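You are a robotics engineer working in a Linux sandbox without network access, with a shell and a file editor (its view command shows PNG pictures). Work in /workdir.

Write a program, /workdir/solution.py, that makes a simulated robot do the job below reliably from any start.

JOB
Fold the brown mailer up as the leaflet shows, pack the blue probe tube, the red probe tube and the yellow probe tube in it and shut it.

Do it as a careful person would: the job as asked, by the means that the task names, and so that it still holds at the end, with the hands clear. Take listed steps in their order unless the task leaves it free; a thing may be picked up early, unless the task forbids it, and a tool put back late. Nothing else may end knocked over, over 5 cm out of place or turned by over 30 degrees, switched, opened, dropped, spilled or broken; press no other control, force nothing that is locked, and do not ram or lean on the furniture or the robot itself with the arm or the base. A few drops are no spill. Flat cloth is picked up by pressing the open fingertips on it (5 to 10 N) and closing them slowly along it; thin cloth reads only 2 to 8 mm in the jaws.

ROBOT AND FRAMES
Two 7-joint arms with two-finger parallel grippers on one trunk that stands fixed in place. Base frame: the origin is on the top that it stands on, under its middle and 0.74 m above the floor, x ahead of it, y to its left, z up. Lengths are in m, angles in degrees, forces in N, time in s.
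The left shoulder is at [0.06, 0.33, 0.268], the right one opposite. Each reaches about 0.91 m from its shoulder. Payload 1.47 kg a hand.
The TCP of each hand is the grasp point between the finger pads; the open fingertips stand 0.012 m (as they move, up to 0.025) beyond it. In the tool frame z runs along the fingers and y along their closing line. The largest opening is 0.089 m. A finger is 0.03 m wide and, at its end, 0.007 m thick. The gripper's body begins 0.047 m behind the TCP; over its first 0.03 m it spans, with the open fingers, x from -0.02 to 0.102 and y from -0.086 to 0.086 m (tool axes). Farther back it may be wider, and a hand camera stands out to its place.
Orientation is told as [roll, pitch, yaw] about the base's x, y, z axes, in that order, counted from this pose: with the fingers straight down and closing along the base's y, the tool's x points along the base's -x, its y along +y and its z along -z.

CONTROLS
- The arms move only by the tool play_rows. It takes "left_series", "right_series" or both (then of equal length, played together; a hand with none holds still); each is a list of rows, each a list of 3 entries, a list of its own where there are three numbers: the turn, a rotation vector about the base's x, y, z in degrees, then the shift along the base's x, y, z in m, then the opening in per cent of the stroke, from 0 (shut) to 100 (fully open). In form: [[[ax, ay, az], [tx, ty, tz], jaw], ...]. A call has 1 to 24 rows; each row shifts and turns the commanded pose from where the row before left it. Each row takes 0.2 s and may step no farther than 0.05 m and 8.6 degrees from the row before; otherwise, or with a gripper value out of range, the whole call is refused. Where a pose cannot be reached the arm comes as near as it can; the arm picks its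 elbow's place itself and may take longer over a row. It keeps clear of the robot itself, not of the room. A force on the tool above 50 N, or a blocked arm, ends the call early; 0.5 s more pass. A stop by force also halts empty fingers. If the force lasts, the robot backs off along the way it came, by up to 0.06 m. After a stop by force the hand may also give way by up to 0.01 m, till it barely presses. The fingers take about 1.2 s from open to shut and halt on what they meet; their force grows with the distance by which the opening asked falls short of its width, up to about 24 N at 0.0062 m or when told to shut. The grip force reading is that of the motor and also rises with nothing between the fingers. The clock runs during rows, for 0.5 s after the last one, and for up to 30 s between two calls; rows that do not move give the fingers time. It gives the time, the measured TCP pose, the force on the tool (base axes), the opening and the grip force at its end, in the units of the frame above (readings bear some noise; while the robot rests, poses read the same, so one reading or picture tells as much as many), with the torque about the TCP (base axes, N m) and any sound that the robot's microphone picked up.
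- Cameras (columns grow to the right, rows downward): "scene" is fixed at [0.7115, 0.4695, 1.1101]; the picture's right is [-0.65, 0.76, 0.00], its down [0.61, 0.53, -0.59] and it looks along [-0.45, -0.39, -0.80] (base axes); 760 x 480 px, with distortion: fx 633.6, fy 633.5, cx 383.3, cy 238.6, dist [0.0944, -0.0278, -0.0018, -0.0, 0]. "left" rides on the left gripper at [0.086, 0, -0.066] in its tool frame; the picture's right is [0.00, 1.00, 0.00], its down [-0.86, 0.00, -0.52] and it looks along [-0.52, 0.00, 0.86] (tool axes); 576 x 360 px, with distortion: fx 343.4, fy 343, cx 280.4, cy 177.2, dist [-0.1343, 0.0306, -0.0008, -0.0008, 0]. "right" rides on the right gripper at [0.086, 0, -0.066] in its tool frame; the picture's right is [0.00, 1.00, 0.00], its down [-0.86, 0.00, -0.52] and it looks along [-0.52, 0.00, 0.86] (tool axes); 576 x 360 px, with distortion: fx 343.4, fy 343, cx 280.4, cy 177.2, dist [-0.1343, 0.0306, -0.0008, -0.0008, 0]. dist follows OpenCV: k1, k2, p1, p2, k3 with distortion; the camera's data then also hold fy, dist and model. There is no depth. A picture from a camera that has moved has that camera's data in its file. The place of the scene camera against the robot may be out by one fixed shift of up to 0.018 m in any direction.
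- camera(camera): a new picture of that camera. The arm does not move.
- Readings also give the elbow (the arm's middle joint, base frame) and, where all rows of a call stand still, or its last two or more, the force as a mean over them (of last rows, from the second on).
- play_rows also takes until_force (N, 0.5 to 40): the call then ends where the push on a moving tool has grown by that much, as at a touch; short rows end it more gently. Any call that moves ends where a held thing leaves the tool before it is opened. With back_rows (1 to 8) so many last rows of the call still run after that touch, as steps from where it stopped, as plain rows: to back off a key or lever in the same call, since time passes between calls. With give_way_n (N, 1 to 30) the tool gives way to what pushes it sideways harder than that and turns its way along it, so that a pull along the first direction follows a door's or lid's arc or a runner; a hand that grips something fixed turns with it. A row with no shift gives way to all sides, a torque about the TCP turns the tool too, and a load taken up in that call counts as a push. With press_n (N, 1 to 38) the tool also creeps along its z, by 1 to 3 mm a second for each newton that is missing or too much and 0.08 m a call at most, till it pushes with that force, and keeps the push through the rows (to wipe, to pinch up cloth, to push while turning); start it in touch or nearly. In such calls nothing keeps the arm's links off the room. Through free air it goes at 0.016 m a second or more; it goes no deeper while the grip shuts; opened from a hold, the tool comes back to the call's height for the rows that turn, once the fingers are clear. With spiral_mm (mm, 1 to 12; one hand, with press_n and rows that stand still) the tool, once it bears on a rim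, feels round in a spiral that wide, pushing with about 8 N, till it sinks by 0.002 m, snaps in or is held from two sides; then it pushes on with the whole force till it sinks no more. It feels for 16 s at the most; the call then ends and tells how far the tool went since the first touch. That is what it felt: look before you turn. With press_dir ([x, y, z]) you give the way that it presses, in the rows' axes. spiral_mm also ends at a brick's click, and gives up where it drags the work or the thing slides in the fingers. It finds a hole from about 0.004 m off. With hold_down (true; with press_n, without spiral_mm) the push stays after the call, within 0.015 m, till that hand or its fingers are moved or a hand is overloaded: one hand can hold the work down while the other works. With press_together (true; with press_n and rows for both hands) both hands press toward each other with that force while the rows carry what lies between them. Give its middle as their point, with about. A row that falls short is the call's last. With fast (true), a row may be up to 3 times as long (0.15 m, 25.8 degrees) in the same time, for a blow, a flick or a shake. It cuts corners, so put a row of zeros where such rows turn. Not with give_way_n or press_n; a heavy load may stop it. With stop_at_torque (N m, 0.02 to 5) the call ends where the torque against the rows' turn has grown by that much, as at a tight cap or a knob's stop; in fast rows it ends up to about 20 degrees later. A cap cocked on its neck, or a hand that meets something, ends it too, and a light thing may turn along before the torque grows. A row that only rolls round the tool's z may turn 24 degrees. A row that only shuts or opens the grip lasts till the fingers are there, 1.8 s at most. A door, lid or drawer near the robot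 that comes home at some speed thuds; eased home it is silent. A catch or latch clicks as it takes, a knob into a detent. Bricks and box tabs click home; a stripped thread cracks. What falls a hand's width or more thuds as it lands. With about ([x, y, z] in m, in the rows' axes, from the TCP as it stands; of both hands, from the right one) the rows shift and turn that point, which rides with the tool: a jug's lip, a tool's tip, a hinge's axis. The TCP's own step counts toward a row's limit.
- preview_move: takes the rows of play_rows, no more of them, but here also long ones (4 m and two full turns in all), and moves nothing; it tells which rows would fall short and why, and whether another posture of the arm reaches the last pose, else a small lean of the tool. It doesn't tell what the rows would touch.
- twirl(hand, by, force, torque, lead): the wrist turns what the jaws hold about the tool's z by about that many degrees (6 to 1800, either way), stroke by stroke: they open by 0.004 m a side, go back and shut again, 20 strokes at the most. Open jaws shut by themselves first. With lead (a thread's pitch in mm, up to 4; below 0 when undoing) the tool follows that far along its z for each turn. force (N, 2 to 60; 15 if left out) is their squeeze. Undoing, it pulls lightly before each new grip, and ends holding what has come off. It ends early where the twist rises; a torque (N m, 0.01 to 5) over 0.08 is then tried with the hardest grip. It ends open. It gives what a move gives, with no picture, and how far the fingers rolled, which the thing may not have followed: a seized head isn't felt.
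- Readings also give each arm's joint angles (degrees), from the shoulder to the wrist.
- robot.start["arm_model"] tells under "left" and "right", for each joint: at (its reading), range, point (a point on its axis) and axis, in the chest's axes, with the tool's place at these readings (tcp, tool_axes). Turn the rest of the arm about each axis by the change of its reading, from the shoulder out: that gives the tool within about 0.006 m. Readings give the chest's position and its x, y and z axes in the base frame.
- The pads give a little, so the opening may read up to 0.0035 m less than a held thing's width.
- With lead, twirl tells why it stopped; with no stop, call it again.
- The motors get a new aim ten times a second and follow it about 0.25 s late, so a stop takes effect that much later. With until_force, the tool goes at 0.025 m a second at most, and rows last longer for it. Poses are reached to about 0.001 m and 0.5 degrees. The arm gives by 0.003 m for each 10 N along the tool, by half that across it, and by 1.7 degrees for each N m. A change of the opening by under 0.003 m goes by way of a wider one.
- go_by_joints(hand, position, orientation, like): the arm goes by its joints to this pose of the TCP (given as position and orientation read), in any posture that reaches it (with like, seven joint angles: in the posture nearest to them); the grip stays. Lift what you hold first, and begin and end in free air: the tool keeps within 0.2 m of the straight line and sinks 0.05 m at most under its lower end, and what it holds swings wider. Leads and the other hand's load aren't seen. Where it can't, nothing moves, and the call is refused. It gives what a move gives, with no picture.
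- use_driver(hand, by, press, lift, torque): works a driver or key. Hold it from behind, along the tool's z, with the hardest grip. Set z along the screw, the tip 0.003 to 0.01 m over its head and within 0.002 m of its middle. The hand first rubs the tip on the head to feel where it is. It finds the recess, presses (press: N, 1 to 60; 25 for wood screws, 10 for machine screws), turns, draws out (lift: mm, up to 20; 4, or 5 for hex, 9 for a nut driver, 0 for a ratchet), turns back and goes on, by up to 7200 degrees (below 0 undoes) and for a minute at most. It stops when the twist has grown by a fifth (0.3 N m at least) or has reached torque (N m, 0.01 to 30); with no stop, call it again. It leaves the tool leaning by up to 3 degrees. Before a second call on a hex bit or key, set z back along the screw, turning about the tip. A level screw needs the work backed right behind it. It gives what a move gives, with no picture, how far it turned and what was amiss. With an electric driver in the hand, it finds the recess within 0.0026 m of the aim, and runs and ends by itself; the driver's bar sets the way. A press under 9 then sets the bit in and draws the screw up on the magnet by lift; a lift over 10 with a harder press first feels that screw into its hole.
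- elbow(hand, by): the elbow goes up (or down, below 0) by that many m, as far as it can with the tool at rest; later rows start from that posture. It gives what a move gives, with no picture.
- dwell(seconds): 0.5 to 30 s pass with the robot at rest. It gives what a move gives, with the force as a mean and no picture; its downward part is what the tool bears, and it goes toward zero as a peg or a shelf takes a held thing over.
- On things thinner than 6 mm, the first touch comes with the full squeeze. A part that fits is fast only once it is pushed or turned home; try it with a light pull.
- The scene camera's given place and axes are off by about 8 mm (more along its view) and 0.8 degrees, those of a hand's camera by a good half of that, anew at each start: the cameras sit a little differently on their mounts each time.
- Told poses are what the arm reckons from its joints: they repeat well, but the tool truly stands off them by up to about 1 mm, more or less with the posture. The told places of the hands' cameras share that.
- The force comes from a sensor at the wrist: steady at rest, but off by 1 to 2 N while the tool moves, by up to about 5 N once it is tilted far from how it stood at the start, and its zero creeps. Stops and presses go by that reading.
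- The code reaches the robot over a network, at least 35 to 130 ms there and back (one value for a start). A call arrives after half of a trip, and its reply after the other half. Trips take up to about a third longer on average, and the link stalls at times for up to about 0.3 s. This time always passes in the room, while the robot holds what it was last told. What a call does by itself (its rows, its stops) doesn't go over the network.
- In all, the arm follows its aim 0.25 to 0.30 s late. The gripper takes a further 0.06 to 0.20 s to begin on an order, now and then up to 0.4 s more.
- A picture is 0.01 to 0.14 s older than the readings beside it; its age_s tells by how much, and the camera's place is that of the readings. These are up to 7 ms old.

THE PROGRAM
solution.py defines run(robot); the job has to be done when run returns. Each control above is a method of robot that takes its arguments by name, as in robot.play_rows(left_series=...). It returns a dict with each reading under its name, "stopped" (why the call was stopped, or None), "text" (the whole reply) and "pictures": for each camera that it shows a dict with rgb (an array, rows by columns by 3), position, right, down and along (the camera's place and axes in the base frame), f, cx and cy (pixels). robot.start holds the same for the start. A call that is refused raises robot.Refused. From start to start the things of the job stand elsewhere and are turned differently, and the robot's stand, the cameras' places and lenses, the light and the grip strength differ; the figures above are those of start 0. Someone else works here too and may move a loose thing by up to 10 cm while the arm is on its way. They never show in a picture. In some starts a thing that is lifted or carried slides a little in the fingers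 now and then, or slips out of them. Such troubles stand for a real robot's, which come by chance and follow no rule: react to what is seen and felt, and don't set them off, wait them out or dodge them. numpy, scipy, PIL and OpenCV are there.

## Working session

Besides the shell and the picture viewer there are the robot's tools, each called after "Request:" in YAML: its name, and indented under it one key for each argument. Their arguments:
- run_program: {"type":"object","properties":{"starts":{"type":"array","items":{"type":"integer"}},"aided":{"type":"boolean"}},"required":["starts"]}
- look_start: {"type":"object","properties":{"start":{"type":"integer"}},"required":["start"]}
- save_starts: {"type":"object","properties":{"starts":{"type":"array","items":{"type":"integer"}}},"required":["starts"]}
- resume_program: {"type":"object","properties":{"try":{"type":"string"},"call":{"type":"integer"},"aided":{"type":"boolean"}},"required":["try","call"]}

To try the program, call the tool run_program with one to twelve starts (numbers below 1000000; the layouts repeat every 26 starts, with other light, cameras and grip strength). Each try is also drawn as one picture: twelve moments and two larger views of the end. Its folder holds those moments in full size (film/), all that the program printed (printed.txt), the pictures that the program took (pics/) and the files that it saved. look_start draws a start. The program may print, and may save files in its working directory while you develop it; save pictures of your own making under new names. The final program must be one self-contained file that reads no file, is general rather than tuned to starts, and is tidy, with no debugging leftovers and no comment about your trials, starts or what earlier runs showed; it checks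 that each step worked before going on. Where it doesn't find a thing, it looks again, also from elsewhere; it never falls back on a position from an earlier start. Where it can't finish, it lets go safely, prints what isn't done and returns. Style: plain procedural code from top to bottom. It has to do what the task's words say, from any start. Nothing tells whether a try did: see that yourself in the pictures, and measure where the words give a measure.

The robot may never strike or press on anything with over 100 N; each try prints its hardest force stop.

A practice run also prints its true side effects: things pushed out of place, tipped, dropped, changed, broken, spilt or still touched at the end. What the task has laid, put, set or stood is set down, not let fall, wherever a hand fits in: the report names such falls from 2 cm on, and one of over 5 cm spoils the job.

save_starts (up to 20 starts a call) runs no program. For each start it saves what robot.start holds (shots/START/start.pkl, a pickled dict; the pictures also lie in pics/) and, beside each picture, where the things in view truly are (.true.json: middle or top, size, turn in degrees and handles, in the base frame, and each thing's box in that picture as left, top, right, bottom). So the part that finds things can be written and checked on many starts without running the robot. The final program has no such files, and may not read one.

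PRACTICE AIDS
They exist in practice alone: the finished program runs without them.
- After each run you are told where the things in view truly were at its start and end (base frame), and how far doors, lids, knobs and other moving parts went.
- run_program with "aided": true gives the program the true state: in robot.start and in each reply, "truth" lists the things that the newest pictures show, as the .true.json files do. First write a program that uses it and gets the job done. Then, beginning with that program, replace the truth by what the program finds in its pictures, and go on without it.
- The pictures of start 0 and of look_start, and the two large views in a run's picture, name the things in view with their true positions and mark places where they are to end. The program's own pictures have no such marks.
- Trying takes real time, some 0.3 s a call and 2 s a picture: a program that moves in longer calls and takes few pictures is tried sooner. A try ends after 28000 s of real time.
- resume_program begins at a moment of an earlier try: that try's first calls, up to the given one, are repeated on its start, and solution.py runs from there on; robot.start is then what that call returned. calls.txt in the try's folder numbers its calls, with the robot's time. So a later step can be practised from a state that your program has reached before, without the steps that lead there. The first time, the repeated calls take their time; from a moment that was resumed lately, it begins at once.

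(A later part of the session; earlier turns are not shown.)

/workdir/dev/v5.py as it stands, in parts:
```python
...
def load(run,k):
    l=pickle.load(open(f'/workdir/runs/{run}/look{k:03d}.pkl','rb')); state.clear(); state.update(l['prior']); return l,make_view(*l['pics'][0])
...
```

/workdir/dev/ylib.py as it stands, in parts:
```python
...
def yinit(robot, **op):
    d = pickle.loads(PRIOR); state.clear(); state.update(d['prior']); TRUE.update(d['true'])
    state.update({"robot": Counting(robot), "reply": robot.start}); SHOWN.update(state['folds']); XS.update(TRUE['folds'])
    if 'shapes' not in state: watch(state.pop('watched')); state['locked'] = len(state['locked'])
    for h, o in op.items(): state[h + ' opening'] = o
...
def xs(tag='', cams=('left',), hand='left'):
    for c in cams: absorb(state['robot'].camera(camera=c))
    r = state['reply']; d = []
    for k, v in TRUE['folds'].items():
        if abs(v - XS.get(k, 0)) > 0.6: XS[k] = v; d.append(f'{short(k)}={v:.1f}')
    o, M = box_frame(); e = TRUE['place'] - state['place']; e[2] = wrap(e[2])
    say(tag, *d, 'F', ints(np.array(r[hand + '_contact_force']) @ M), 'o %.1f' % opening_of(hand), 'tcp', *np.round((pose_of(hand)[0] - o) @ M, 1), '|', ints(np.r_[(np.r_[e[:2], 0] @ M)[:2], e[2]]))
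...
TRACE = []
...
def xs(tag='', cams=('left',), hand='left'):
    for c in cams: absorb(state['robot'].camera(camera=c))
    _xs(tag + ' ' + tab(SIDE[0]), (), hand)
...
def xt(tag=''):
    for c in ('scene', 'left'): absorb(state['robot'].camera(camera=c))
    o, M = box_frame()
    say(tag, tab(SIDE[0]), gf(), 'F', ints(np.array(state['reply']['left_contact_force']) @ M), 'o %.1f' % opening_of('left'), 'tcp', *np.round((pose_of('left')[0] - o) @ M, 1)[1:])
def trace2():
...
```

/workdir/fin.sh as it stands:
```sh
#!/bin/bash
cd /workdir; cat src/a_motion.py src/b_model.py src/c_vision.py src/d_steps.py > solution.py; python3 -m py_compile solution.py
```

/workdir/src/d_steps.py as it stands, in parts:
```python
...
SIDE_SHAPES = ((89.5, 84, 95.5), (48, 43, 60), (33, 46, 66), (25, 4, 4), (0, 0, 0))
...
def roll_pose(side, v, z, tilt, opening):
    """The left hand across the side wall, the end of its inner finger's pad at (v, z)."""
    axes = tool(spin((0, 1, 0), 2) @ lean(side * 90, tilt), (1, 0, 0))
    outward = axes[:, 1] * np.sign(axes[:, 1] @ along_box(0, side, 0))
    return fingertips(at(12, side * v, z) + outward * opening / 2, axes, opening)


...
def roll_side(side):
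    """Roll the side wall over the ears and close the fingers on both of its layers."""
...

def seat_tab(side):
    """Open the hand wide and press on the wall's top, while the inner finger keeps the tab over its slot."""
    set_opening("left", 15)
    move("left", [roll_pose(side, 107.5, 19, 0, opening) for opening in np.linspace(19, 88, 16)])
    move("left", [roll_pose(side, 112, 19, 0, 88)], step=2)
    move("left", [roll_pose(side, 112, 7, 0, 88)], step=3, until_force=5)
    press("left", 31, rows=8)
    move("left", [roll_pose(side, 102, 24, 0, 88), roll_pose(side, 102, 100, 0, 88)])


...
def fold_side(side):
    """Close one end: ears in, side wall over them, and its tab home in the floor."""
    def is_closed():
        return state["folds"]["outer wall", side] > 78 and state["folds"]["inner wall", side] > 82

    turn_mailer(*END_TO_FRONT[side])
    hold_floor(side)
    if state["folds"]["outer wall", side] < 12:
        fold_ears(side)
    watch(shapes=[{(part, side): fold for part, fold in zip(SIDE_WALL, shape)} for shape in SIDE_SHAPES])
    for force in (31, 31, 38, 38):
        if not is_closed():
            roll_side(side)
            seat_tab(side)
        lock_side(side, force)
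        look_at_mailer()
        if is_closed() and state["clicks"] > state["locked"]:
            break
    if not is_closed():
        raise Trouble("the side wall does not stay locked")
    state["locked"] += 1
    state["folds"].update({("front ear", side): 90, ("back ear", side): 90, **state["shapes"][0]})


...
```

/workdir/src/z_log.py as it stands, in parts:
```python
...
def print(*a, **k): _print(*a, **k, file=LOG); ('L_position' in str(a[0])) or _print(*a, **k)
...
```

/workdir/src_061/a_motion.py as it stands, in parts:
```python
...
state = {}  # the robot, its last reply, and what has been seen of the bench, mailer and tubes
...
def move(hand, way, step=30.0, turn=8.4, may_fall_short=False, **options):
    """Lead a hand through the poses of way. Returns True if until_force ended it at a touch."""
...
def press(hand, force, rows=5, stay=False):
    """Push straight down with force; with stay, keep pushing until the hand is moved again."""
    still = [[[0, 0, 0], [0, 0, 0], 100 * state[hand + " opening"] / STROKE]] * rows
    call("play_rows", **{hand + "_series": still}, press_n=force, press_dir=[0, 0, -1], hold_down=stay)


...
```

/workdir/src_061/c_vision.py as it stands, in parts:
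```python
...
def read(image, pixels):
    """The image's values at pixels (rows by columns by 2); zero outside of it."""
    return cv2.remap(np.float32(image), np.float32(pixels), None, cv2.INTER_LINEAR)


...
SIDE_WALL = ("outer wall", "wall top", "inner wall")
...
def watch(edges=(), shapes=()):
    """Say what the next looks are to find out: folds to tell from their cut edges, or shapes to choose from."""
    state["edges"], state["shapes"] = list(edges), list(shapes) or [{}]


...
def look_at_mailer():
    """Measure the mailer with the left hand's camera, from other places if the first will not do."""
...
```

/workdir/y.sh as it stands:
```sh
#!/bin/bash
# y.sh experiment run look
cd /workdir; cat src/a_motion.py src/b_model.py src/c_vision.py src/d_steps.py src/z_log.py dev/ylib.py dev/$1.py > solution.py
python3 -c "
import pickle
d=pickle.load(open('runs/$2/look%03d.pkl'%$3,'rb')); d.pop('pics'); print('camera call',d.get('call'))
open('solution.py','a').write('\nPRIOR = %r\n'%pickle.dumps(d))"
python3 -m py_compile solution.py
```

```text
truly, parts that move: brown mailer front wall turns from 90 (shut) to 0 (open) degrees: -0 at the start, -0 to 139.5 on the way, 88.4 at the end; brown mailer right front ear turns from 90 (shut) to 0 (open) degrees: -0 at the start, -9.8 to 164 on the way, 89.4 at the end; brown mailer left inner wall turns from 90 (shut) to 0 (open) degrees: 0 at the start, 0 to 110.2 on the way, 90.1 at the end; brown mailer left wall top turns from 90 (shut) to 0 (open) degrees: 0 at the start, 0 to 90 on the way, 89.2 at the end; brown mailer right outer wall turns from 90 (shut) to 0 (open) degrees: -0 at the start, -0.2 to 90.4 on the way, 89.5 at the end; brown mailer back wall turns from 90 (shut) to 0 (open) degrees: -0 at the start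, -0 to 142 on the way, 91.3 at the end; brown mailer left front ear turns from 90 (shut) to 0 (open) degrees: -0 at the start, -9.8 to 142.4 on the way, 89.4 at the end; brown mailer left outer wall turns from 90 (shut) to 0 (open) degrees: -0 at the start, -0 to 90.4 on the way, 89.5 at the end
done

start 133: the program ran to its end; ended at 680 s after 329 calls; force stops 0; side effects: none; picture: runs/071_start133/film.png
truly, at the start (base frame, m): brown mailer middle [0.235, 0.157, 0.002], turned 95.0 degrees; blue probe tube middle [0.075, -0.072, 0.009], turned 179.0 degrees; brown mailer inside top [0.231, 0.157, 0.003], turned 95.0 degrees; red probe tube middle [0.234, -0.173, 0.009], turned -155.0 degrees; yellow probe tube middle [0.205, -0.264, 0.009], turned -174.0 degrees; brown mailer front wall middle [0.313, 0.165, 0.002], turned to 0.0 degrees (shut 90.0, open 0.0); brown mailer left inner wall middle [0.256, -0.056, 0.002], turned to 0.0 degrees (shut 90.0, open 0.0); brown mailer left wall top middle [0.253, -0.024, 0.002], turned to -0.0 degrees (shut 90.0, open 0.0); brown mailer left front ear middle [0.325, 0.028, 0.002], turned to -0.0 degrees (shut 90.0, open 0.0); brown mailer right front ear middle [0.299, 0.301, 0.002], turned to -0.0 degrees (shut 90.0, open 0.0); brown mailer left outer wall middle [0.25, 0.009, 0.002], turned to -0.0 degrees (shut 90.0, open 0.0); brown mailer right outer wall middle [0.221, 0.305, 0.002], turned to -0.0 degrees (shut 90.0, open 0.0); brown mailer back wall middle [0.157, 0.15, 0.002], turned to -0.0 degrees (shut 90.0, open 0.0); brown mailer right wall top middle [0.218, 0.338, 0.002], turned to -0.0 degrees (shut 90.0, open 0.0); brown mailer left back ear middle [0.172, 0.013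, 0.002], turned to 0.0 degrees (shut 90.0, open 0.0); brown mailer right back ear middle [0.146, 0.286, 0.002], turned to 0.0 degrees (shut 90.0, open 0.0)
truly, at the end (base frame, m): brown mailer middle [0.288, 0.049, 0.002], turned 90.0 degrees; brown mailer left wall top middle [0.288, -0.067, 0.061], turned to 88.7 degrees (shut 90.0, open 0.0); brown mailer left front ear middle [0.316, -0.067, 0.03], turned to 89.4 degrees (shut 90.0, open 0.0); brown mailer left outer wall middle [0.288, -0.071, 0.031], turned to 89.5 degrees (shut 90.0, open 0.0); brown mailer left lid wing middle [0.286, -0.059, 0.037], turned to 90.7 degrees (shut 90.0, open 0.0); brown mailer left inner wall middle [0.288, -0.064, 0.032], turned to 90.6 degrees (shut 90.0, open 0.0); brown mailer right wall top middle [0.287, 0.165, 0.06], turned to 93.4 degrees (shut 90.0, open 0.0); brown mailer lid middle [0.287, 0.049, 0.058], turned to 91.3 degrees (shut 90.0, open 0.0); brown mailer front wall middle [0.337, 0.049, 0.031], turned to 89.0 degrees (shut 90.0, open 0.0); brown mailer tuck flap middle [0.334, 0.049, 0.03], turned to 88.3 degrees (shut 90.0, open 0.0); brown mailer right lid wing middle [0.286, 0.157, 0.037], turned to 88.9 degrees (shut 90.0, open 0.0); brown mailer right outer wall middle [0.287, 0.168, 0.031], turned to 89.5 degrees (shut 90.0, open 0.0); brown mailer right inner wall middle [0.287, 0.161, 0.031], turned to 85.9 degrees (shut 90.0, open 0.0); brown mailer back wall middle [0.239, 0.049, 0.031], turned to 91.3 degrees (shut 90.0, open 0.0)
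truly, parts that move: brown mailer front wall turns from 90 (shut) to 0 (open) degrees: 0 at the start, 0 to 139.9 on the way, 89 at the end; brown mailer left inner wall turns from 90 (shut) to 0 (open) degrees: 0 at the start, 0 to 110 on the way, 90.6 at the end; brown mailer left wall top turns from 90 (shut) to 0 (open) degrees: -0 at the start, -0 to 89.8 on the way, 88.7 at the end; brown mailer left front ear turns from 90 (shut) to 0 (open) degrees: -0 at the start, -10.5 to 138.9 on the way, 89.4 at the end; brown mailer right front ear turns from 90 (shut) to 0 (open) degrees: -0 at the start, -10.5 to 158.1 on the way, 89.5 at the end; brown mailer left outer wall turns from 90 (shut) to 0 (open) degrees: -0 at the start, -0 to 90.4 on the way, 89.5 at the end; brown mailer right outer wall turns from 90 (shut) to 0 (open) degrees: -0 at the start, -0.2 to 90.4 on the way, 89.5 at the end; brown mailer back wall turns from 90 (shut) to 0 (open) degrees: -0 at the start, -0.1 to 142.4 on the way, 91.3 at the end
done

start 135: the program ran to its end; ended at 702 s after 327 calls; force stops 0; side effects: none; picture: runs/071_start135/film.png
truly, at the start (base frame, m): brown mailer middle [0.27, 0.134, 0.002], turned 90.0 degrees; blue probe tube middle [0.093, -0.12, 0.009], turned -179.0 degrees; brown mailer inside top [0.266, 0.134, 0.003], turned 90.0 degrees; red probe tube middle [0.178, -0.173, 0.009], turned 173.0 degrees; yellow probe tube middle [0.231, -0.255, 0.009], turned 178.0 degrees; brown mailer front wall middle [0.348, 0.134, 0.002], turned to -0.0 degrees (shut 90.0, open 0.0); brown mailer right front ear middle [0.347, 0.271, 0.002], turned to -0.0 degrees (shut 90.0, open 0.0); brown mailer left front ear middle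 [0.347, -0.004, 0.002], turned to -0.0 degrees (shut 90.0, open 0.0); brown mailer left inner wall middle [0.27, -0.08, 0.002], turned to 0.0 degrees (shut 90.0, open 0.0); brown mailer right outer wall middle [0.27, 0.283, 0.002], turned to -0.0 degrees (shut 90.0, open 0.0); brown mailer back wall middle [0.191, 0.134, 0.002], turned to -0.0 degrees (shut 90.0, open 0.0); brown mailer left wall top middle [0.27, -0.048, 0.002], turned to 0.0 degrees (shut 90.0, open 0.0); brown mailer left outer wall middle [0.27, -0.015, 0.002], turned to -0.0 degrees (shut 90.0, open 0.0); brown mailer right wall top middle [0.27, 0.315, 0.002], turned to 0.0 degrees (shut 90.0, open 0.0); brown mailer right back ear middle [0.193, 0.271, 0.002], turned to 0.0 degrees (shut 90.0, open 0.0); brown mailer left back ear middle [0.193, -0.003, 0.002], turned to 0.0 degrees (shut 90.0, open 0.0)
truly, at the end (base frame, m): brown mailer middle [0.289, 0.05, 0.002], turned 90.0 degrees; brown mailer left wall top middle [0.289, -0.066, 0.061], turned to 87.9 degrees (shut 90.0, open 0.0); brown mailer left front ear middle [0.317, -0.066, 0.03], turned to 89.4 degrees (shut 90.0, open 0.0); brown mailer left outer wall middle [0.289, -0.069, 0.031], turned to 89.5 degrees (shut 90.0, open 0.0); brown mailer left lid wing middle [0.288, -0.057, 0.037], turned to 90.8 degrees (shut 90.0, open 0.0); brown mailer left inner wall middle [0.289, -0.062, 0.032], turned to 91.4 degrees (shut 90.0, open 0.0); brown mailer right wall top middle [0.289, 0.166, 0.06], turned to 93.3 degrees (shut 90.0, open 0.0); brown mailer lid middle [0.289, 0.05, 0.058], turned to 91.2 degrees (shut 90.0, open 0.0); brown mailer front wall middle [0.339, 0.05, 0.031], turned to 89.0 degrees (shut 90.0, open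 0.0); brown mailer tuck flap middle [0.335, 0.05, 0.03], turned to 88.3 degrees (shut 90.0, open 0.0); brown mailer right outer wall middle [0.289, 0.17, 0.031], turned to 89.5 degrees (shut 90.0, open 0.0); brown mailer right inner wall middle [0.289, 0.163, 0.031], turned to 86.0 degrees (shut 90.0, open 0.0); brown mailer back wall middle [0.241, 0.05, 0.031], turned to 91.3 degrees (shut 90.0, open 0.0)
truly, parts that move: brown mailer front wall turns from 90 (shut) to 0 (open) degrees: -0 at the start, -0 to 139.8 on the way, 89 at the end; brown mailer right front ear turns from 90 (shut) to 0 (open) degrees: -0 at the start, -10.4 to 161 on the way, 89.4 at the end; brown mailer left front ear turns from 90 (shut) to 0 (open) degrees: -0 at the start, -10.4 to 139.4 on the way, 89.4 at the end; brown mailer left inner wall turns from 90 (shut) to 0 (open) degrees: 0 at the start, 0 to 108.4 on the way, 91.4 at the end; brown mailer right outer wall turns from 90 (shut) to 0 (open) degrees: -0 at the start, -0.2 to 90.4 on the way, 89.5 at the end; brown mailer back wall turns from 90 (shut) to 0 (open) degrees: -0 at the start, -0 to 142.1 on the way, 91.3 at the end; brown mailer left wall top turns from 90 (shut) to 0 (open) degrees: 0 at the start, 0 to 89.2 on the way, 87.9 at the end; brown mailer left outer wall turns from 90 (shut) to 0 (open) degrees: -0 at the start, -0 to 90.4 on the way, 89.5 at the end
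done

start 136: the program ran to its end; ended at 679 s after 329 calls; force stops 0; side effects: none; picture: runs/071_start136/film.png
truly, at the start (base frame, m): brown mailer middle [0.256, 0.165, 0.002], turned 122.0 degrees; blue probe tube middle [0.174, -0.09, 0.009], turned -172.0 degrees; brown mailer inside top [0.253, 0.163, 0.003], turned 122.0 degrees; red probe tube middle [0.253, -0.156, 0.009], turned -170.0 degrees; yellow probe tube middle [0.256, -0.253, 0.009], turned -162.0 degrees; brown mailer left front ear middle [0.394, 0.089, 0.002], turned to -0.0 degrees (shut 90.0, open 0.0); brown mailer front wall middle [0.323, 0.206, 0.002], turned to 0.0 degrees (shut 90.0, open 0.0); brown mailer left inner wall middle [0.369, -0.017, 0.002], turned to -0.0 degrees (shut 90.0, open 0.0); brown mailer left outer wall middle [0.335, 0.038, 0.002], turned to -0.0 degrees (shut 90.0, open 0.0); brown mailer left wall top middle [0.352, 0.011, 0.002], turned to -0.0 degrees (shut 90.0, open 0.0); brown mailer left back ear middle [0.263, 0.008, 0.002], turned to 0.0 degrees (shut 90.0, open 0.0); brown mailer back wall middle [0.189, 0.124, 0.002], turned to -0.0 degrees (shut 90.0, open 0.0); brown mailer right front ear middle [0.25, 0.322, 0.002], turned to -0.0 degrees (shut 90.0, open 0.0); brown mailer left lid wing middle [0.192, -0.026, 0.002], turned to 0.0 degrees (shut 90.0, open 0.0); brown mailer right outer wall middle [0.178, 0.292, 0.002], turned to -0.0 degrees (shut 90.0, open 0.0); brown mailer lid middle [0.124, 0.084, 0.002], turned to -0.0 degrees (shut 90.0, open 0.0)
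truly, at the end (base frame, m): brown mailer middle [0.287, 0.047, 0.002], turned 90.0 degrees; brown mailer left wall top middle [0.286, -0.069, 0.061], turned to 88.5 degrees (shut 90.0, open 0.0); brown mailer left front ear middle [0.314, -0.07, 0.03], turned to 89.4 degrees (shut 90.0, open 0.0); brown mailer left outer wall middle [0.286, -0.073, 0.031], turned to 89.5 degrees (shut 90.0, open 0.0); brown mailer left lid wing middle [0.285, -0.061, 0.037], turned to 90.5 degrees (shut 90.0, open 0.0); brown mailer left inner wall middle [0.286, -0.066, 0.032], turned to 90.8 degrees (shut 90.0, open 0.0); brown mailer lid middle [0.286, 0.047, 0.058], turned to 91.3 degrees (shut 90.0, open 0.0); brown mailer right wall top middle [0.287, 0.163, 0.06], turned to 93.5 degrees (shut 90.0, open 0.0); brown mailer front wall middle [0.336, 0.046, 0.031], turned to 89.0 degrees (shut 90.0, open 0.0); brown mailer tuck flap middle [0.333, 0.046, 0.03], turned to 88.3 degrees (shut 90.0, open 0.0); brown mailer right outer wall middle [0.287, 0.166, 0.031], turned to 89.6 degrees (shut 90.0, open 0.0); brown mailer right inner wall middle [0.287, 0.159, 0.031], turned to 85.8 degrees (shut 90.0, open 0.0); brown mailer back wall middle [0.238, 0.047, 0.031], turned to 91.3 degrees (shut 90.0, open 0.0)
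truly, parts that move: brown mailer left front ear turns from 90 (shut) to 0 (open) degrees: -0 at the start, -10.4 to 136.7 on the way, 89.4 at the end; brown mailer front wall turns from 90 (shut) to 0 (open) degrees: 0 at the start, 0 to 139.8 on the way, 89 at the end; brown mailer left inner wall turns from 90 (shut) to 0 (open) degrees: -0 at the start, -0 to 109.3 on the way, 90.8 at the end; brown mailer left outer wall turns from 90 (shut) to 0 (open) degrees: -0 at the start, -0 to 90.5 on the way, 89.5 at the end; brown mailer left wall top turns from 90 (shut) to 0 (open) degrees: -0 at the start, -0 to 90 on the way, 88.5 at the end; brown mailer left back ear turns from 90 (shut) to 0 (open) degrees: 0 at the start, -12.8 to 152.1 on the way, 89.4 at the end; brown mailer back wall turns from 90 (shut) to 0 (open) degrees: -0 at the start, -0 to 142.1 on the way, 91.3 at the end; brown mailer right front ear turns from 90 (shut) to 0 (open) degrees: -0 at the start, -10.4 to 160.7 on the way, 89.6 at the end
done

start 138: the program ran to its end; ended at 718 s after 349 calls; force stops 0; side effects: none; picture: runs/071_start138/film.png
truly, at the start (base frame, m): brown mailer middle [0.243, 0.173, 0.002], turned 65.0 degrees; blue probe tube middle [0.22, -0.078, 0.009], turned -154.0 degrees; brown mailer inside top [0.239, 0.175, 0.003], turned 65.0 degrees; red probe tube middle [0.209, -0.163, 0.009], turned 179.0 degrees; yellow probe tube middle [0.251, -0.243, 0.009], turned -165.0 degrees; brown mailer front wall middle [0.314, 0.141, 0.002], turned to 0.0 degrees (shut 90.0, open 0.0); brown mailer right front ear middle [0.37, 0.266, 0.002], turned to -0.0 degrees (shut 90.0, open 0.0); brown mailer right outer wall middle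 [0.305, 0.309, 0.002], turned to -0.0 degrees (shut 90.0, open 0.0); brown mailer right wall top middle [0.319, 0.339, 0.002], turned to -0.0 degrees (shut 90.0, open 0.0); brown mailer left front ear middle [0.255, 0.017, 0.002], turned to -0.0 degrees (shut 90.0, open 0.0); brown mailer right inner wall middle [0.333, 0.368, 0.002], turned to 0.0 degrees (shut 90.0, open 0.0); brown mailer right back ear middle [0.231, 0.33, 0.002], turned to 0.0 degrees (shut 90.0, open 0.0); brown mailer back wall middle [0.171, 0.206, 0.002], turned to -0.0 degrees (shut 90.0, open 0.0); brown mailer left outer wall middle [0.18, 0.038, 0.002], turned to -0.0 degrees (shut 90.0, open 0.0); brown mailer left inner wall middle [0.153, -0.021, 0.002], turned to 0.0 degrees (shut 90.0, open 0.0); brown mailer left wall top middle [0.167, 0.008, 0.002], turned to -0.0 degrees (shut 90.0, open 0.0)
truly, at the end (base frame, m): brown mailer middle [0.287, 0.049, 0.002], turned 91.0 degrees; brown mailer left wall top middle [0.289, -0.068, 0.061], turned to 87.3 degrees (shut 90.0, open 0.0); brown mailer left front ear middle [0.317, -0.067, 0.03], turned to 89.4 degrees (shut 90.0, open 0.0); brown mailer left outer wall middle [0.289, -0.071, 0.031], turned to 89.5 degrees (shut 90.0, open 0.0); brown mailer left lid wing middle [0.288, -0.059, 0.037], turned to 90.9 degrees (shut 90.0, open 0.0); brown mailer left inner wall middle [0.289, -0.064, 0.032], turned to 92.0 degrees (shut 90.0, open 0.0); brown mailer right wall top middle [0.286, 0.165, 0.06], turned to 93.1 degrees (shut 90.0, open 0.0); brown mailer lid middle [0.287, 0.049, 0.059], turned to 91.1 degrees (shut 90.0, open 0.0); brown mailer front wall middle [0.337, 0.049, 0.031], turned to 89.0 degrees (shut 90.0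, open 0.0); brown mailer tuck flap middle [0.334, 0.049, 0.03], turned to 88.4 degrees (shut 90.0, open 0.0); brown mailer right outer wall middle [0.286, 0.168, 0.031], turned to 89.5 degrees (shut 90.0, open 0.0); brown mailer right inner wall middle [0.286, 0.161, 0.031], turned to 86.1 degrees (shut 90.0, open 0.0); brown mailer back wall middle [0.239, 0.048, 0.031], turned to 91.3 degrees (shut 90.0, open 0.0)
truly, parts that move: brown mailer front wall turns from 90 (shut) to 0 (open) degrees: 0 at the start, 0 to 139.7 on the way, 89 at the end; brown mailer right front ear turns from 90 (shut) to 0 (open) degrees: -0 at the start, -10.1 to 162 on the way, 89.6 at the end; brown mailer right outer wall turns from 90 (shut) to 0 (open) degrees: -0 at the start, -0.2 to 90.4 on the way, 89.5 at the end; brown mailer right wall top turns from 90 (shut) to 0 (open) degrees: -0 at the start, -0 to 94.4 on the way, 93.1 at the end; brown mailer left front ear turns from 90 (shut) to 0 (open) degrees: -0 at the start, -10.1 to 140.3 on the way, 89.4 at the end; brown mailer right inner wall turns from 90 (shut) to 0 (open) degrees: 0 at the start, 0 to 113.1 on the way, 86.1 at the end; brown mailer right back ear turns from 90 (shut) to 0 (open) degrees: 0 at the start, -12.7 to 152.5 on the way, 89.4 at the end; brown mailer back wall turns from 90 (shut) to 0 (open) degrees: -0 at the start, -0 to 142.1 on the way, 91.3 at the end
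done

start 139: the program ran to its end; ended at 695 s after 330 calls; force stops 0; side effects: none; picture: runs/071_start139/film.png
truly, at the start (base frame, m): brown mailer middle [0.222, 0.214, 0.002], turned 100.0 degrees; blue probe tube middle [0.168, -0.084, 0.009], turned -167.0 degrees; brown mailer inside top [0.218, 0.213, 0.003], turned 100.0 degrees; red probe tube middle [0.136, -0.161, 0.009], turned 180.0 degrees; yellow probe tube middle [0.179, -0.237, 0.009], turned -170.0 degrees; brown mailer front wall middle [0.3, 0.227, 0.002], turned to 0.0 degrees (shut 90.0, open 0.0); brown mailer left front ear middle [0.322, 0.092, 0.002], turned to -0.0 degrees (shut 90.0, open 0.0); brown mailer right front ear middle [0.275, 0.362, 0.002], turned to -0.0 degrees (shut 90.0, open 0.0); brown mailer left inner wall middle [0.259, 0.003, 0.002], turned to 0.0 degrees (shut 90.0, open 0.0); brown mailer left wall top middle [0.253, 0.035, 0.002], turned to -0.0 degrees (shut 90.0, open 0.0); brown mailer left outer wall middle [0.248, 0.067, 0.002], turned to -0.0 degrees (shut 90.0, open 0.0); brown mailer right outer wall middle [0.197, 0.361, 0.002], turned to -0.0 degrees (shut 90.0, open 0.0); brown mailer right wall top middle [0.191, 0.393, 0.002], turned to -0.0 degrees (shut 90.0, open 0.0); brown mailer back wall middle [0.145, 0.2, 0.002], turned to -0.0 degrees (shut 90.0, open 0.0); brown mailer right inner wall middle [0.186, 0.425, 0.002], turned to 0.0 degrees (shut 90.0, open 0.0); brown mailer left back ear middle [0.17, 0.065, 0.002], turned to 0.0 degrees (shut 90.0, open 0.0)
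truly, at the end (base frame, m): brown mailer middle [0.288, 0.047, 0.002], turned 90.0 degrees; brown mailer left wall top middle [0.288, -0.069, 0.061], turned to 87.9 degrees (shut 90.0, open 0.0); brown mailer left front ear middle [0.316, -0.069, 0.03], turned to 89.4 degrees (shut 90.0, open 0.0); brown mailer left outer wall middle [0.288, -0.073, 0.031], turned to 89.5 degrees (shut 90.0, open 0.0); brown mailer left lid wing middle [0.286, -0.061, 0.037], turned to 91.4 degrees (shut 90.0, open 0.0); brown mailer left inner wall middle [0.288, -0.065, 0.032], turned to 91.4 degrees (shut 90.0, open 0.0); brown mailer right wall top middle [0.287, 0.163, 0.06], turned to 93.2 degrees (shut 90.0, open 0.0); brown mailer lid middle [0.287, 0.047, 0.058], turned to 91.3 degrees (shut 90.0, open 0.0); brown mailer front wall middle [0.337, 0.047, 0.031], turned to 89.0 degrees (shut 90.0, open 0.0); brown mailer tuck flap middle [0.334, 0.047, 0.03], turned to 88.3 degrees (shut 90.0, open 0.0); brown mailer right outer wall middle [0.287, 0.166, 0.031], turned to 89.5 degrees (shut 90.0, open 0.0); brown mailer right inner wall middle [0.287, 0.159, 0.031], turned to 86.1 degrees (shut 90.0, open 0.0); brown mailer back wall middle [0.239, 0.047, 0.031], turned to 91.3 degrees (shut 90.0, open 0.0)
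truly, parts that move: brown mailer front wall turns from 90 (shut) to 0 (open) degrees: 0 at the start, 0 to 139.5 on the way, 89 at the end; brown mailer left front ear turns from 90 (shut) to 0 (open) degrees: -0 at the start, -9.7 to 140.7 on the way, 89.4 at the end; brown mailer right front ear turns from 90 (shut) to 0 (open) degrees: -0 at the start, -9.7 to 161.2 on the way, 89.6 at the end; brown mailer left inner wall turns from 90 (shut) to 0 (open) degrees: 0 at the start, 0 to 109.7 on the way, 91.4 at the end; brown mailer left wall top turns from 90 (shut) to 0 (open) degrees: -0 at the start, -0 to 89.7 on the way, 87.9 at the end; brown mailer left outer wall turns from 90 (shut) to 0 (open) degrees: -0 at the start, -0 to 90.5 on the way, 89.5 at the end; brown mailer right outer wall turns from 90 (shut) to 0 (open) degrees: -0 at the start, -0.2 to 90.4 on the way, 89.5 at the end; brown mailer right wall top turns from 90 (shut) to 0 (open) degrees: -0 at the start, -0 to 94.4 on the way, 93.2 at the end
done

start 142: the program ran to its end; ended at 690 s after 330 calls; force stops 0; side effects: none; picture: runs/071_start142/film.png
truly, at the start (base frame, m): brown mailer middle [0.222, 0.214, 0.002], turned 99.0 degrees; blue probe tube middle [0.205, -0.058, 0.009], turned -177.0 degrees; brown mailer inside top [0.218, 0.213, 0.003], turned 99.0 degrees; red probe tube middle [0.057, -0.114, 0.009], turned 175.0 degrees; yellow probe tube middle [0.083, -0.177, 0.009], turned 178.0 degrees; brown mailer left front ear middle [0.321, 0.091, 0.002], turned to -0.0 degrees (shut 90.0, open 0.0); brown mailer left inner wall middle [0.257, 0.003, 0.002], turned to 0.0 degrees (shut 90.0, open 0.0); brown mailer left wall top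 middle [0.252, 0.034, 0.002], turned to -0.0 degrees (shut 90.0, open 0.0); brown mailer left outer wall middle [0.246, 0.067, 0.002], turned to -0.0 degrees (shut 90.0, open 0.0); brown mailer front wall middle [0.3, 0.226, 0.002], turned to 0.0 degrees (shut 90.0, open 0.0); brown mailer right wall top middle [0.193, 0.393, 0.002], turned to -0.0 degrees (shut 90.0, open 0.0); brown mailer right inner wall middle [0.188, 0.425, 0.002], turned to 0.0 degrees (shut 90.0, open 0.0); brown mailer right outer wall middle [0.198, 0.361, 0.002], turned to -0.0 degrees (shut 90.0, open 0.0); brown mailer left back ear middle [0.169, 0.066, 0.002], turned to 0.0 degrees (shut 90.0, open 0.0)
truly, at the end (base frame, m): brown mailer middle [0.287, 0.049, 0.002], turned 90.0 degrees; brown mailer left wall top middle [0.288, -0.067, 0.061], turned to 88.4 degrees (shut 90.0, open 0.0); brown mailer left front ear middle [0.316, -0.067, 0.03], turned to 89.4 degrees (shut 90.0, open 0.0); brown mailer left outer wall middle [0.288, -0.071, 0.031], turned to 89.5 degrees (shut 90.0, open 0.0); brown mailer left lid wing middle [0.287, -0.058, 0.037], turned to 92.8 degrees (shut 90.0, open 0.0); brown mailer left inner wall middle [0.288, -0.064, 0.032], turned to 90.9 degrees (shut 90.0, open 0.0); brown mailer right wall top middle [0.286, 0.165, 0.06], turned to 93.2 degrees (shut 90.0, open 0.0); brown mailer lid middle [0.287, 0.049, 0.058], turned to 91.2 degrees (shut 90.0, open 0.0); brown mailer front wall middle [0.337, 0.049, 0.031], turned to 89.0 degrees (shut 90.0, open 0.0); brown mailer tuck flap middle [0.333, 0.049, 0.03], turned to 88.4 degrees (shut 90.0, open 0.0); brown mailer right outer wall middle [0.286, 0.168, 0.031], turned to 89.5 degrees (shut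 90.0, open 0.0); brown mailer right inner wall middle [0.286, 0.161, 0.031], turned to 86.1 degrees (shut 90.0, open 0.0); brown mailer back wall middle [0.239, 0.048, 0.031], turned to 91.3 degrees (shut 90.0, open 0.0)
truly, parts that move: brown mailer left front ear turns from 90 (shut) to 0 (open) degrees: -0 at the start, -10.7 to 139.1 on the way, 89.4 at the end; brown mailer left inner wall turns from 90 (shut) to 0 (open) degrees: 0 at the start, 0 to 109.9 on the way, 90.9 at the end; brown mailer left wall top turns from 90 (shut) to 0 (open) degrees: -0 at the start, -0 to 89.4 on the way, 88.4 at the end; brown mailer left outer wall turns from 90 (shut) to 0 (open) degrees: -0 at the start, -0 to 90.4 on the way, 89.5 at the end; brown mailer front wall turns from 90 (shut) to 0 (open) degrees: 0 at the start, 0 to 139.9 on the way, 89 at the end; brown mailer right wall top turns from 90 (shut) to 0 (open) degrees: -0 at the start, -0 to 94.4 on the way, 93.2 at the end; brown mailer right inner wall turns from 90 (shut) to 0 (open) degrees: 0 at the start, 0 to 111.3 on the way, 86.1 at the end; brown mailer right outer wall turns from 90 (shut) to 0 (open) degrees: -0 at the start, -0.2 to 90.4 on the way, 89.5 at the end
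done
```

```bash
cd /workdir; ./fin.sh; for d in runs/071_*; do echo "$d: $(grep -E 'thick|heard|ow[+-]=' $d/log.txt | sed -E 's/^ *[0-9]+ c[0-9]+ //; s/heard: //; s/L[0-9]+ [-0-9,]+//' | cut -c1-30 | tr '\n' '|' | cut -c1-200) $(grep ' in [bry](' $d/log.txt | tail -1 | cut -c9-)"; done; echo; sed -n '/w+=/,$p' runs/071_start119/log.txt | cut -c1-170 | head -32; grep -A3 -h While runs/071_start{56,69,74,130}/log.txt | cut -c1-170
```

```text
runs/071_start119: thick 9.1|thick 9.1|click  seat_tab|thick 9.6|thick 9.6|click 31 seat_tab|  in b(-36,2) r(-17,-1) y(14,2)
runs/071_start130: thick 9.7|thick 9.2|click 31 seat_tab|thick 9.2|click  roll_side|thick 9.2|  in b(-35,2) r(-16,0) y(15,0)
runs/071_start131: thick 9.7|thick 9.7|click 31 seat_tab|thick 9.4|click  roll_side|thick 9.4|  in b(-31,2) r(-13,-2) y(15,0)
runs/071_start133: thick 9.4|thick 9.7|click 31 seat_tab|thick 9.7|click  roll_side|thick 9.7|  in b(-36,2) r(-18,0) y(15,0)
runs/071_start135: thick 9.5|thick 9.2|click 31 seat_tab|thick 9.2|click  roll_side|thick 9.5|  in b(-35,0) r(-16,0) y(15,-2)
runs/071_start136: thick 9.5|thick 9.1|click 31 seat_tab|thick 9.1|click  roll_side|thick 9.5|  in b(-38,1) r(-19,0) y(14,2)
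runs/071_start138: thick 9.2|thick 9.2| ow+=50 wt+=43 iw+=60|thick 9.2|thick 9.5|click 31 seat_tab|thick 9.5|thick 9.5|click  seat_tab|  in b(-37,0) r(-19,-1) y(15,0)
runs/071_start139: thick 9.1|thick 9.1|click 31 seat_tab|thick 9.6|thick 9.6|click  seat_tab|  in b(-31,0) r(-12,0) y(15,-1)
runs/071_start142: thick 9.6|thick 9.6|click 31 seat_tab|thick 9.1|click  roll_side|thick 9.6|  in b(-32,1) r(-13,1) y(15,1)
runs/071_start56: thick 9.7|thick 9.7|click 31 seat_tab|thick 9.2|click  roll_side|thick 9.7|  in b(-31,1) r(-12,2) y(15,-2)
runs/071_start69: thick 9.6|thick 9.3|click 31 seat_tab|thick 9.3|thick 9.6|click 31 seat_tab|  in b(-31,1) r(-12,-1) y(14,-1)
runs/071_start74: thick 9.3|thick 9.3|click 31 seat_tab|thick 9.6|thick 9.6|click 31 seat_tab|  in b(-33,0) r(-14,0) y(15,3)

466 c210 L25 255,142,2 w+=87
494 c228 in b(14,2)
506 c234 L29 254,141,2 w-=97
506 c234 in b(-18,2)
While packing the tubes: no tube is between the right fingers.
526 c247 in pack_tubes fetch_tube grip_tube
L_position: [0.5102, 0.2193, 0.33]; L_contact_force: [-0.4, 0.2, 0.0]; R_position: [0.21, -0.0689, 0.0359]; R_contact_force: [-0.1, 0.0, -0.1]
542 c260 in b(-18,1)
544 c262 L34 red 221,8,1 sh0.72 err 0,0,0
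565 c276 in b(-19,2) r(14,0)
577 c282 in b(-35,1) r(-17,0)
While packing the tubes: the tube slipped out of the right hand.
602 c298 in pack_tubes fetch_tube lay_tube_in
L_position: [0.5102, 0.2195, 0.3302]; L_contact_force: [-0.6, 0.2, 0.0]; R_position: [0.2538, 0.1245, 0.1078]; R_contact_force: [-0.1, 0.1, 0.1]
617 c311 in b(-35,2) r(-17,-1)
620 c313 L42 yellow 211,-92,2 sh0.83 err 0,0,0
While packing the tubes: the tube slipped out of the right hand.
632 c321 in pack_tubes fetch_tube lay_tube_in
L_position: [0.5106, 0.2194, 0.3304]; L_contact_force: [-0.5, 0.4, 0.0]; R_position: [0.253, 0.125, 0.1082]; R_contact_force: [-0.2, 0.6, -0.3]
648 c334 in b(-35,2) r(-17,0)
652 c336 L46 yellow 222,-39,3 sh0.85 err 0,0,0
673 c350 in b(-36,2) r(-17,-1) y(14,2)
700 c364 L49 285,48,90 w+=91 w-=93
704 c366 L50 285,47,90 sh0.48
724 c375 L51 285,48,90 sh0.66 back=88 tuck=54
757 c391 L52 288,50,90 lid=91 tuck=90
done
While packing the tubes: no tube is between the right fingers.
523 c248 in pack_tubes fetch_tube grip_tube
L_position: [0.5096, 0.2194, 0.3293]; L_contact_force: [0.0, 0.7, 0.3]; R_position: [0.2101, -0.0698, 0.035]; R_contact_force: [-0.1, 0.2, 0.4]
540 c261 in b(-11,1)
--
While packing the tubes: the right hand came down on something beside the tube.
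472 c211 in pack_tubes fetch_tube draw_tube_out grip_tube
L_position: [0.5096, 0.2199, 0.3297]; L_contact_force: [0.1, -0.3, -0.1]; R_position: [0.1378, -0.1021, 0.0345]; R_contact_force: [0.9, 1.0, 0.5]
492 c226 L28 blue 129,-64,-2 sh0.91 err 0,0,-0
--
While folding the second side: the right hand did not touch down at the expected height.
300 c142 in fold_side hold_floor hold_down touch_down
L_position: [0.51, 0.2203, 0.3303]; L_contact_force: [0.2, -0.3, -0.3]; R_position: [0.1781, 0.1122, 0.0321]; R_contact_force: [-0.5, 0.0, 0.1]
312 c152 L20 228,125,206 front=89 be+=90
--
While folding the front wall: the right hand stopped in row 5 (right hand): the force on the tool passed its limit at 50 N (the readings are from after the stop); the com
 50 c27 in fold_front_wall carry move
L_position: [0.5096, 0.2201, 0.3301]; L_contact_force: [-0.2, -0.2, -0.3]; R_position: [0.2912, 0.1254, 0.0145]; R_contact_force: [0.1, -0.6, 3.7]
 63 c37 L9 273,124,99 moved 65,6,-3
--
While packing the tubes: the right hand came down on something beside the tube.
552 c257 in pack_tubes fetch_tube grip_tube
L_position: [0.5095, 0.2196, 0.3298]; L_contact_force: [0.1, 0.0, -0.7]; R_position: [0.2092, -0.0708, 0.0427]; R_contact_force: [-0.2, -0.2, 1.8]
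570 c270 in b(-7,2)
```

```bash
cd /workdir; sed -n 1,14p runs/071_start138/log.txt | cut -c1-150; cat > dev/y3.py <<'E'
def run(robot):
    yinit(robot); side = 1; look_at_mailer(); trace2(); xs('start', ('scene', 'left'))
    watch(shapes=[{(part, side): fold for part, fold in zip(SIDE_WALL, shape)} for shape in SIDE_SHAPES])
    TRACE.append('seat_tab')
    roll_side(side); xt('rolled'); seat_tab(side); xs('end', ('scene', 'left'))
E
python3 - <<'E'
import pickle,glob
for f in sorted(glob.glob('/workdir/runs/071_start138/look0[12]*.pkl')):
    d=pickle.load(open(f,'rb')); print(f[-11:],d['call'],d['by'][-3:])
E
```

```text
 32 c21 243,173,65 bench 398.0 468.0
 51 c30 L9 313,172,69 moved -61,-1,4
 61 c39 L11 339,174,71 moved -13,1,1
 84 c50 L13 339,176,71 front=81
140 c73 L15 266,238,-89 back=81
198 c96 L17 257,156,1 front=74 back=76 fe+=90 be+=87
221 c105 L18 256,159,2 front=80 back=83
238 c110 thick 9.2
242 c112 thick 9.2
264 c124 L19 257,159,2 ow+=50 wt+=43 iw+=60
278 c128 thick 9.2
282 c130 thick 9.5
293 c135 heard: click 31 seat_tab
340 c160 L21 242,127,205 front=89
look010.pkl 32 ['carry_out', 'fold_front_wall', 'look_at_mailer']
look011.pkl 39 ['carry_out', 'fold_front_wall', 'look_at_mailer']
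look012.pkl 44 ['fold_front_wall', 'hold_down', 'look_at_mailer']
look013.pkl 50 ['fold_front_wall', 'crease_wall', 'look_at_mailer']
look014.pkl 66 ['fold_back_wall', 'hold_down', 'look_at_mailer']
look015.pkl 73 ['fold_back_wall', 'crease_wall', 'look_at_mailer']
look016.pkl 87 ['hold_floor', 'hold_down', 'look_at_mailer']
look017.pkl 96 ['fold_side', 'fold_ears', 'look_at_mailer']
look018.pkl 105 ['fold_side', 'fold_ears', 'look_at_mailer']
look019.pkl 124 ['carry_out', 'fold_side', 'look_at_mailer']
look020.pkl 142 ['carry_out', 'fold_side', 'look_at_mailer']
look021.pkl 160 ['hold_floor', 'hold_down', 'look_at_mailer']
look022.pkl 173 ['fold_side', 'fold_ears', 'look_at_mailer']
look023.pkl 196 ['carry_out', 'fold_side', 'look_at_mailer']
look024.pkl 206 ['carry_out', 'fold_wing', 'look_at_mailer']
look025.pkl 222 ['hold_floor', 'hold_down', 'look_at_mailer']
look026.pkl 228 ['carry_out', 'fold_wing', 'look_at_mailer']
look027.pkl 232 ['pack_tubes', 'look_into_mailer', 'look_into_mailer']
look028.pkl 234 ['pack_tubes', 'fetch_tube', 'look_at_tube']
look029.pkl 236 ['pack_tubes', 'fetch_tube', 'look_at_tube']
```

```bash
cd /workdir; sed -n 108,120p runs/071_start138/calls.txt | tr '\n' ';'; cat > dev/y3.py <<'E'
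def run(robot):
    yinit(robot, left=88); side = 1
    xs('start', ('scene', 'left')); xt('down')
    press("left", 31, rows=8); xt('press'); xs('', ('scene', 'left'))
    press("left", 31, rows=8); xt('press')
    move("left", [roll_pose(side, 102, 24, 0, 88)]); xt('off')
E
./y.sh y3 071_start138 18
```

```text
108 232.5 s play_rows;109 236.8 s play_rows;110 238.3 s play_rows;111 240.1 s play_rows;112 242.0 s play_rows;113 243.5 s play_rows;114 247.2 s play_rows;115 248.6 s play_rows;116 250.2 s play_rows;117 252.4 s play_rows;118 253.8 s play_rows;119 255.5 s play_rows;120 256.8 s play_rows;camera call 105
```

Request:
resume_program:
  try: "071_start138"
  call: 116
  aided: true

```text
start 138: the program ran to its end; ended at 256 s after 15 calls; force stops 0; side effects: mailer is still touched; mailer right inner is still touched; picture: runs/072_start138/film.png
truly, at the start (base frame, m): brown mailer middle [0.243, 0.173, 0.002], turned 65.0 degrees; blue probe tube middle [0.22, -0.078, 0.009], turned -154.0 degrees; brown mailer inside top [0.239, 0.175, 0.003], turned 65.0 degrees; red probe tube middle [0.209, -0.163, 0.009], turned 179.0 degrees; yellow probe tube middle [0.251, -0.243, 0.009], turned -165.0 degrees; brown mailer front wall middle [0.314, 0.141, 0.002], turned to 0.0 degrees (shut 90.0, open 0.0); brown mailer right front ear middle [0.37, 0.266, 0.002], turned to -0.0 degrees (shut 90.0, open 0.0); brown mailer right outer wall middle [0.305, 0.309, 0.002], turned to -0.0 degrees (shut 90.0, open 0.0); brown mailer right wall top middle [0.319, 0.339, 0.002], turned to -0.0 degrees (shut 90.0, open 0.0); brown mailer left front ear middle [0.255, 0.017, 0.002], turned to -0.0 degrees (shut 90.0, open 0.0); brown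 mailer right inner wall middle [0.333, 0.368, 0.002], turned to 0.0 degrees (shut 90.0, open 0.0); brown mailer right back ear middle [0.231, 0.33, 0.002], turned to 0.0 degrees (shut 90.0, open 0.0); brown mailer back wall middle [0.171, 0.206, 0.002], turned to -0.0 degrees (shut 90.0, open 0.0); brown mailer left outer wall middle [0.18, 0.038, 0.002], turned to -0.0 degrees (shut 90.0, open 0.0); brown mailer left inner wall middle [0.153, -0.021, 0.002], turned to 0.0 degrees (shut 90.0, open 0.0); brown mailer left wall top middle [0.167, 0.008, 0.002], turned to -0.0 degrees (shut 90.0, open 0.0)
truly, at the end (base frame, m): brown mailer middle [0.256, 0.159, 0.002], turned 2.0 degrees; blue probe tube middle [0.232, -0.098, 0.009], turned -164.0 degrees; brown mailer inside top [0.256, 0.163, 0.003], turned 2.0 degrees; red probe tube middle [0.209, -0.163, 0.009], turned 179.0 degrees; yellow probe tube middle [0.251, -0.243, 0.009], turned -165.0 degrees; brown mailer right outer wall middle [0.376, 0.163, 0.031], turned to 89.8 degrees (shut 90.0, open 0.0); brown mailer right front ear middle [0.374, 0.13, 0.033], turned to 89.4 degrees (shut 90.0, open 0.0); brown mailer right inner wall middle [0.369, 0.163, 0.034], turned to 109.3 degrees (shut 90.0, open 0.0); brown mailer front wall middle [0.258, 0.105, 0.03], turned to 80.7 degrees (shut 90.0, open 0.0); brown mailer back wall middle [0.255, 0.212, 0.031], turned to 82.1 degrees (shut 90.0, open 0.0); brown mailer left front ear middle [0.121, 0.101, 0.029], turned to -0.6 degrees (shut 90.0, open 0.0); brown mailer left outer wall middle [0.108, 0.154, 0.002], turned to 0.5 degrees (shut 90.0, open 0.0); brown mailer left back ear middle [0.118, 0.207, 0.029], turned to -0.3 degrees (shut 90.0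, open 0.0); brown mailer right lid wing middle [0.384, 0.225, 0.107], turned to 3.5 degrees (shut 90.0, open 0.0); brown mailer lid middle [0.254, 0.222, 0.107], turned to 1.1 degrees (shut 90.0, open 0.0); brown mailer left lid wing middle [0.125, 0.217, 0.107], turned to 0.2 degrees (shut 90.0, open 0.0)
truly, parts that move: brown mailer front wall turns from 90 (shut) to 0 (open) degrees: 0 at the start, 0 to 139.7 on the way, 80.7 at the end; brown mailer right front ear turns from 90 (shut) to 0 (open) degrees: -0 at the start, -10.1 to 162 on the way, 89.4 at the end; brown mailer right outer wall turns from 90 (shut) to 0 (open) degrees: -0 at the start, -0.2 to 90.4 on the way, 89.8 at the end; brown mailer right wall top turns from 90 (shut) to 0 (open) degrees: -0 at the start, -0 to 75.6 on the way, 69.9 at the end; brown mailer left front ear turns from 90 (shut) to 0 (open) degrees: -0 at the start, -10.1 to 0.1 on the way, -0.6 at the end; brown mailer right inner wall turns from 90 (shut) to 0 (open) degrees: 0 at the start, 0 to 110.9 on the way, 109.3 at the end; brown mailer right back ear turns from 90 (shut) to 0 (open) degrees: 0 at the start, -12.7 to 152.5 on the way, 89.4 at the end; brown mailer back wall turns from 90 (shut) to 0 (open) degrees: -0 at the start, -0 to 142.1 on the way, 82.1 at the end
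```

```bash
cd /workdir; d=$(ls -d runs/* | sort -V | tail -1); cat $d/log.txt | grep -v thick | cut -c1-260
```

```text
250 c2 start tab 111.06 1.99 [89.8 69.5 109.2] front=80.7 back=82.1 lid=1.2 tuck=1.0 fe+=89.4 ow+=89.8 wt+=69.5 iw+=109.2 F 0,-1,1 o 88.4 tcp 7.4 154.4 23.4 | -3,-1,1
250 c4 down tab 111.06 1.99 [89.8 69.5 109.2] g1.1 F 0,-1,1 o 88.4 tcp 154.4 23.4
253 c7 press tab 111.04 1.96 [89.7 69.9 108.8] g3.6 F -5,-14,30 o 89.8 tcp 153.1 20.2
253 c9  tab 111.04 1.95 [89.8 69.9 108.8] F -5,-14,30 o 89.8 tcp 8.7 153.1 20.2 | -3,-1,1
255 c12 press tab 111.15 1.95 [89.8 69.9 108.9] g3.3 F -4,-13,30 o 89.8 tcp 153.3 19.9
256 c15 off tab 111.58 1.94 [89.8 69.9 109.3] g0.0 F 0,0,0 o 88.1 tcp 148.2 24.7
```

```bash
cd /workdir; python3 - <<'E'
p='src/d_steps.py'; s=open(p).read()
old='''    move("left", [roll_pose(side, 112, 19, 0, 88)], step=2)
    move("left", [roll_pose(side, 112, 7, 0, 88)], step=3, until_force=5)
    press("left", 31, rows=8)
    move("left", [roll_pose(side, 102, 24, 0, 88), roll_pose(side, 102, 100, 0, 88)])
'''
new='''    for v in (114.5, 117):
        move("left", [roll_pose(side, 111, 19, 0, 88), roll_pose(side, v, 19, 0, 88)], step=3)
        move("left", [roll_pose(side, v, 7, 0, 88)], step=3, until_force=6)
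        press("left", 31, rows=8)
        if tab_clicked():
            break
    move("left", [roll_pose(side, 102, 24, 0, 88), roll_pose(side, 102, 100, 0, 88)])
'''
assert s.count(old)==1; s=s.replace(old,new)
old='''def seat_tab(side):'''
new='''def tab_clicked():
    return state["clicks"] > state["locked"]


def seat_tab(side):'''
assert s.count(old)==1; s=s.replace(old,new)
old='''is_closed() and state["clicks"] > state["locked"]:'''
assert s.count(old)==1; s=s.replace(old,'is_closed() and tab_clicked():')
open(p,'w').write(s)
E
cat > dev/y3.py <<'E'
def run(robot):
    yinit(robot, left=7.4); side = 1; state['place'] = np.array([256.0, 159.0, 1.8]); trace2()
    TRACE.append('seat_tab'); xt('rolled'); seat_tab(side); xs('end', ('scene', 'left'))
E
./y.sh y3 071_start138 18
```

```text
camera call 105
```

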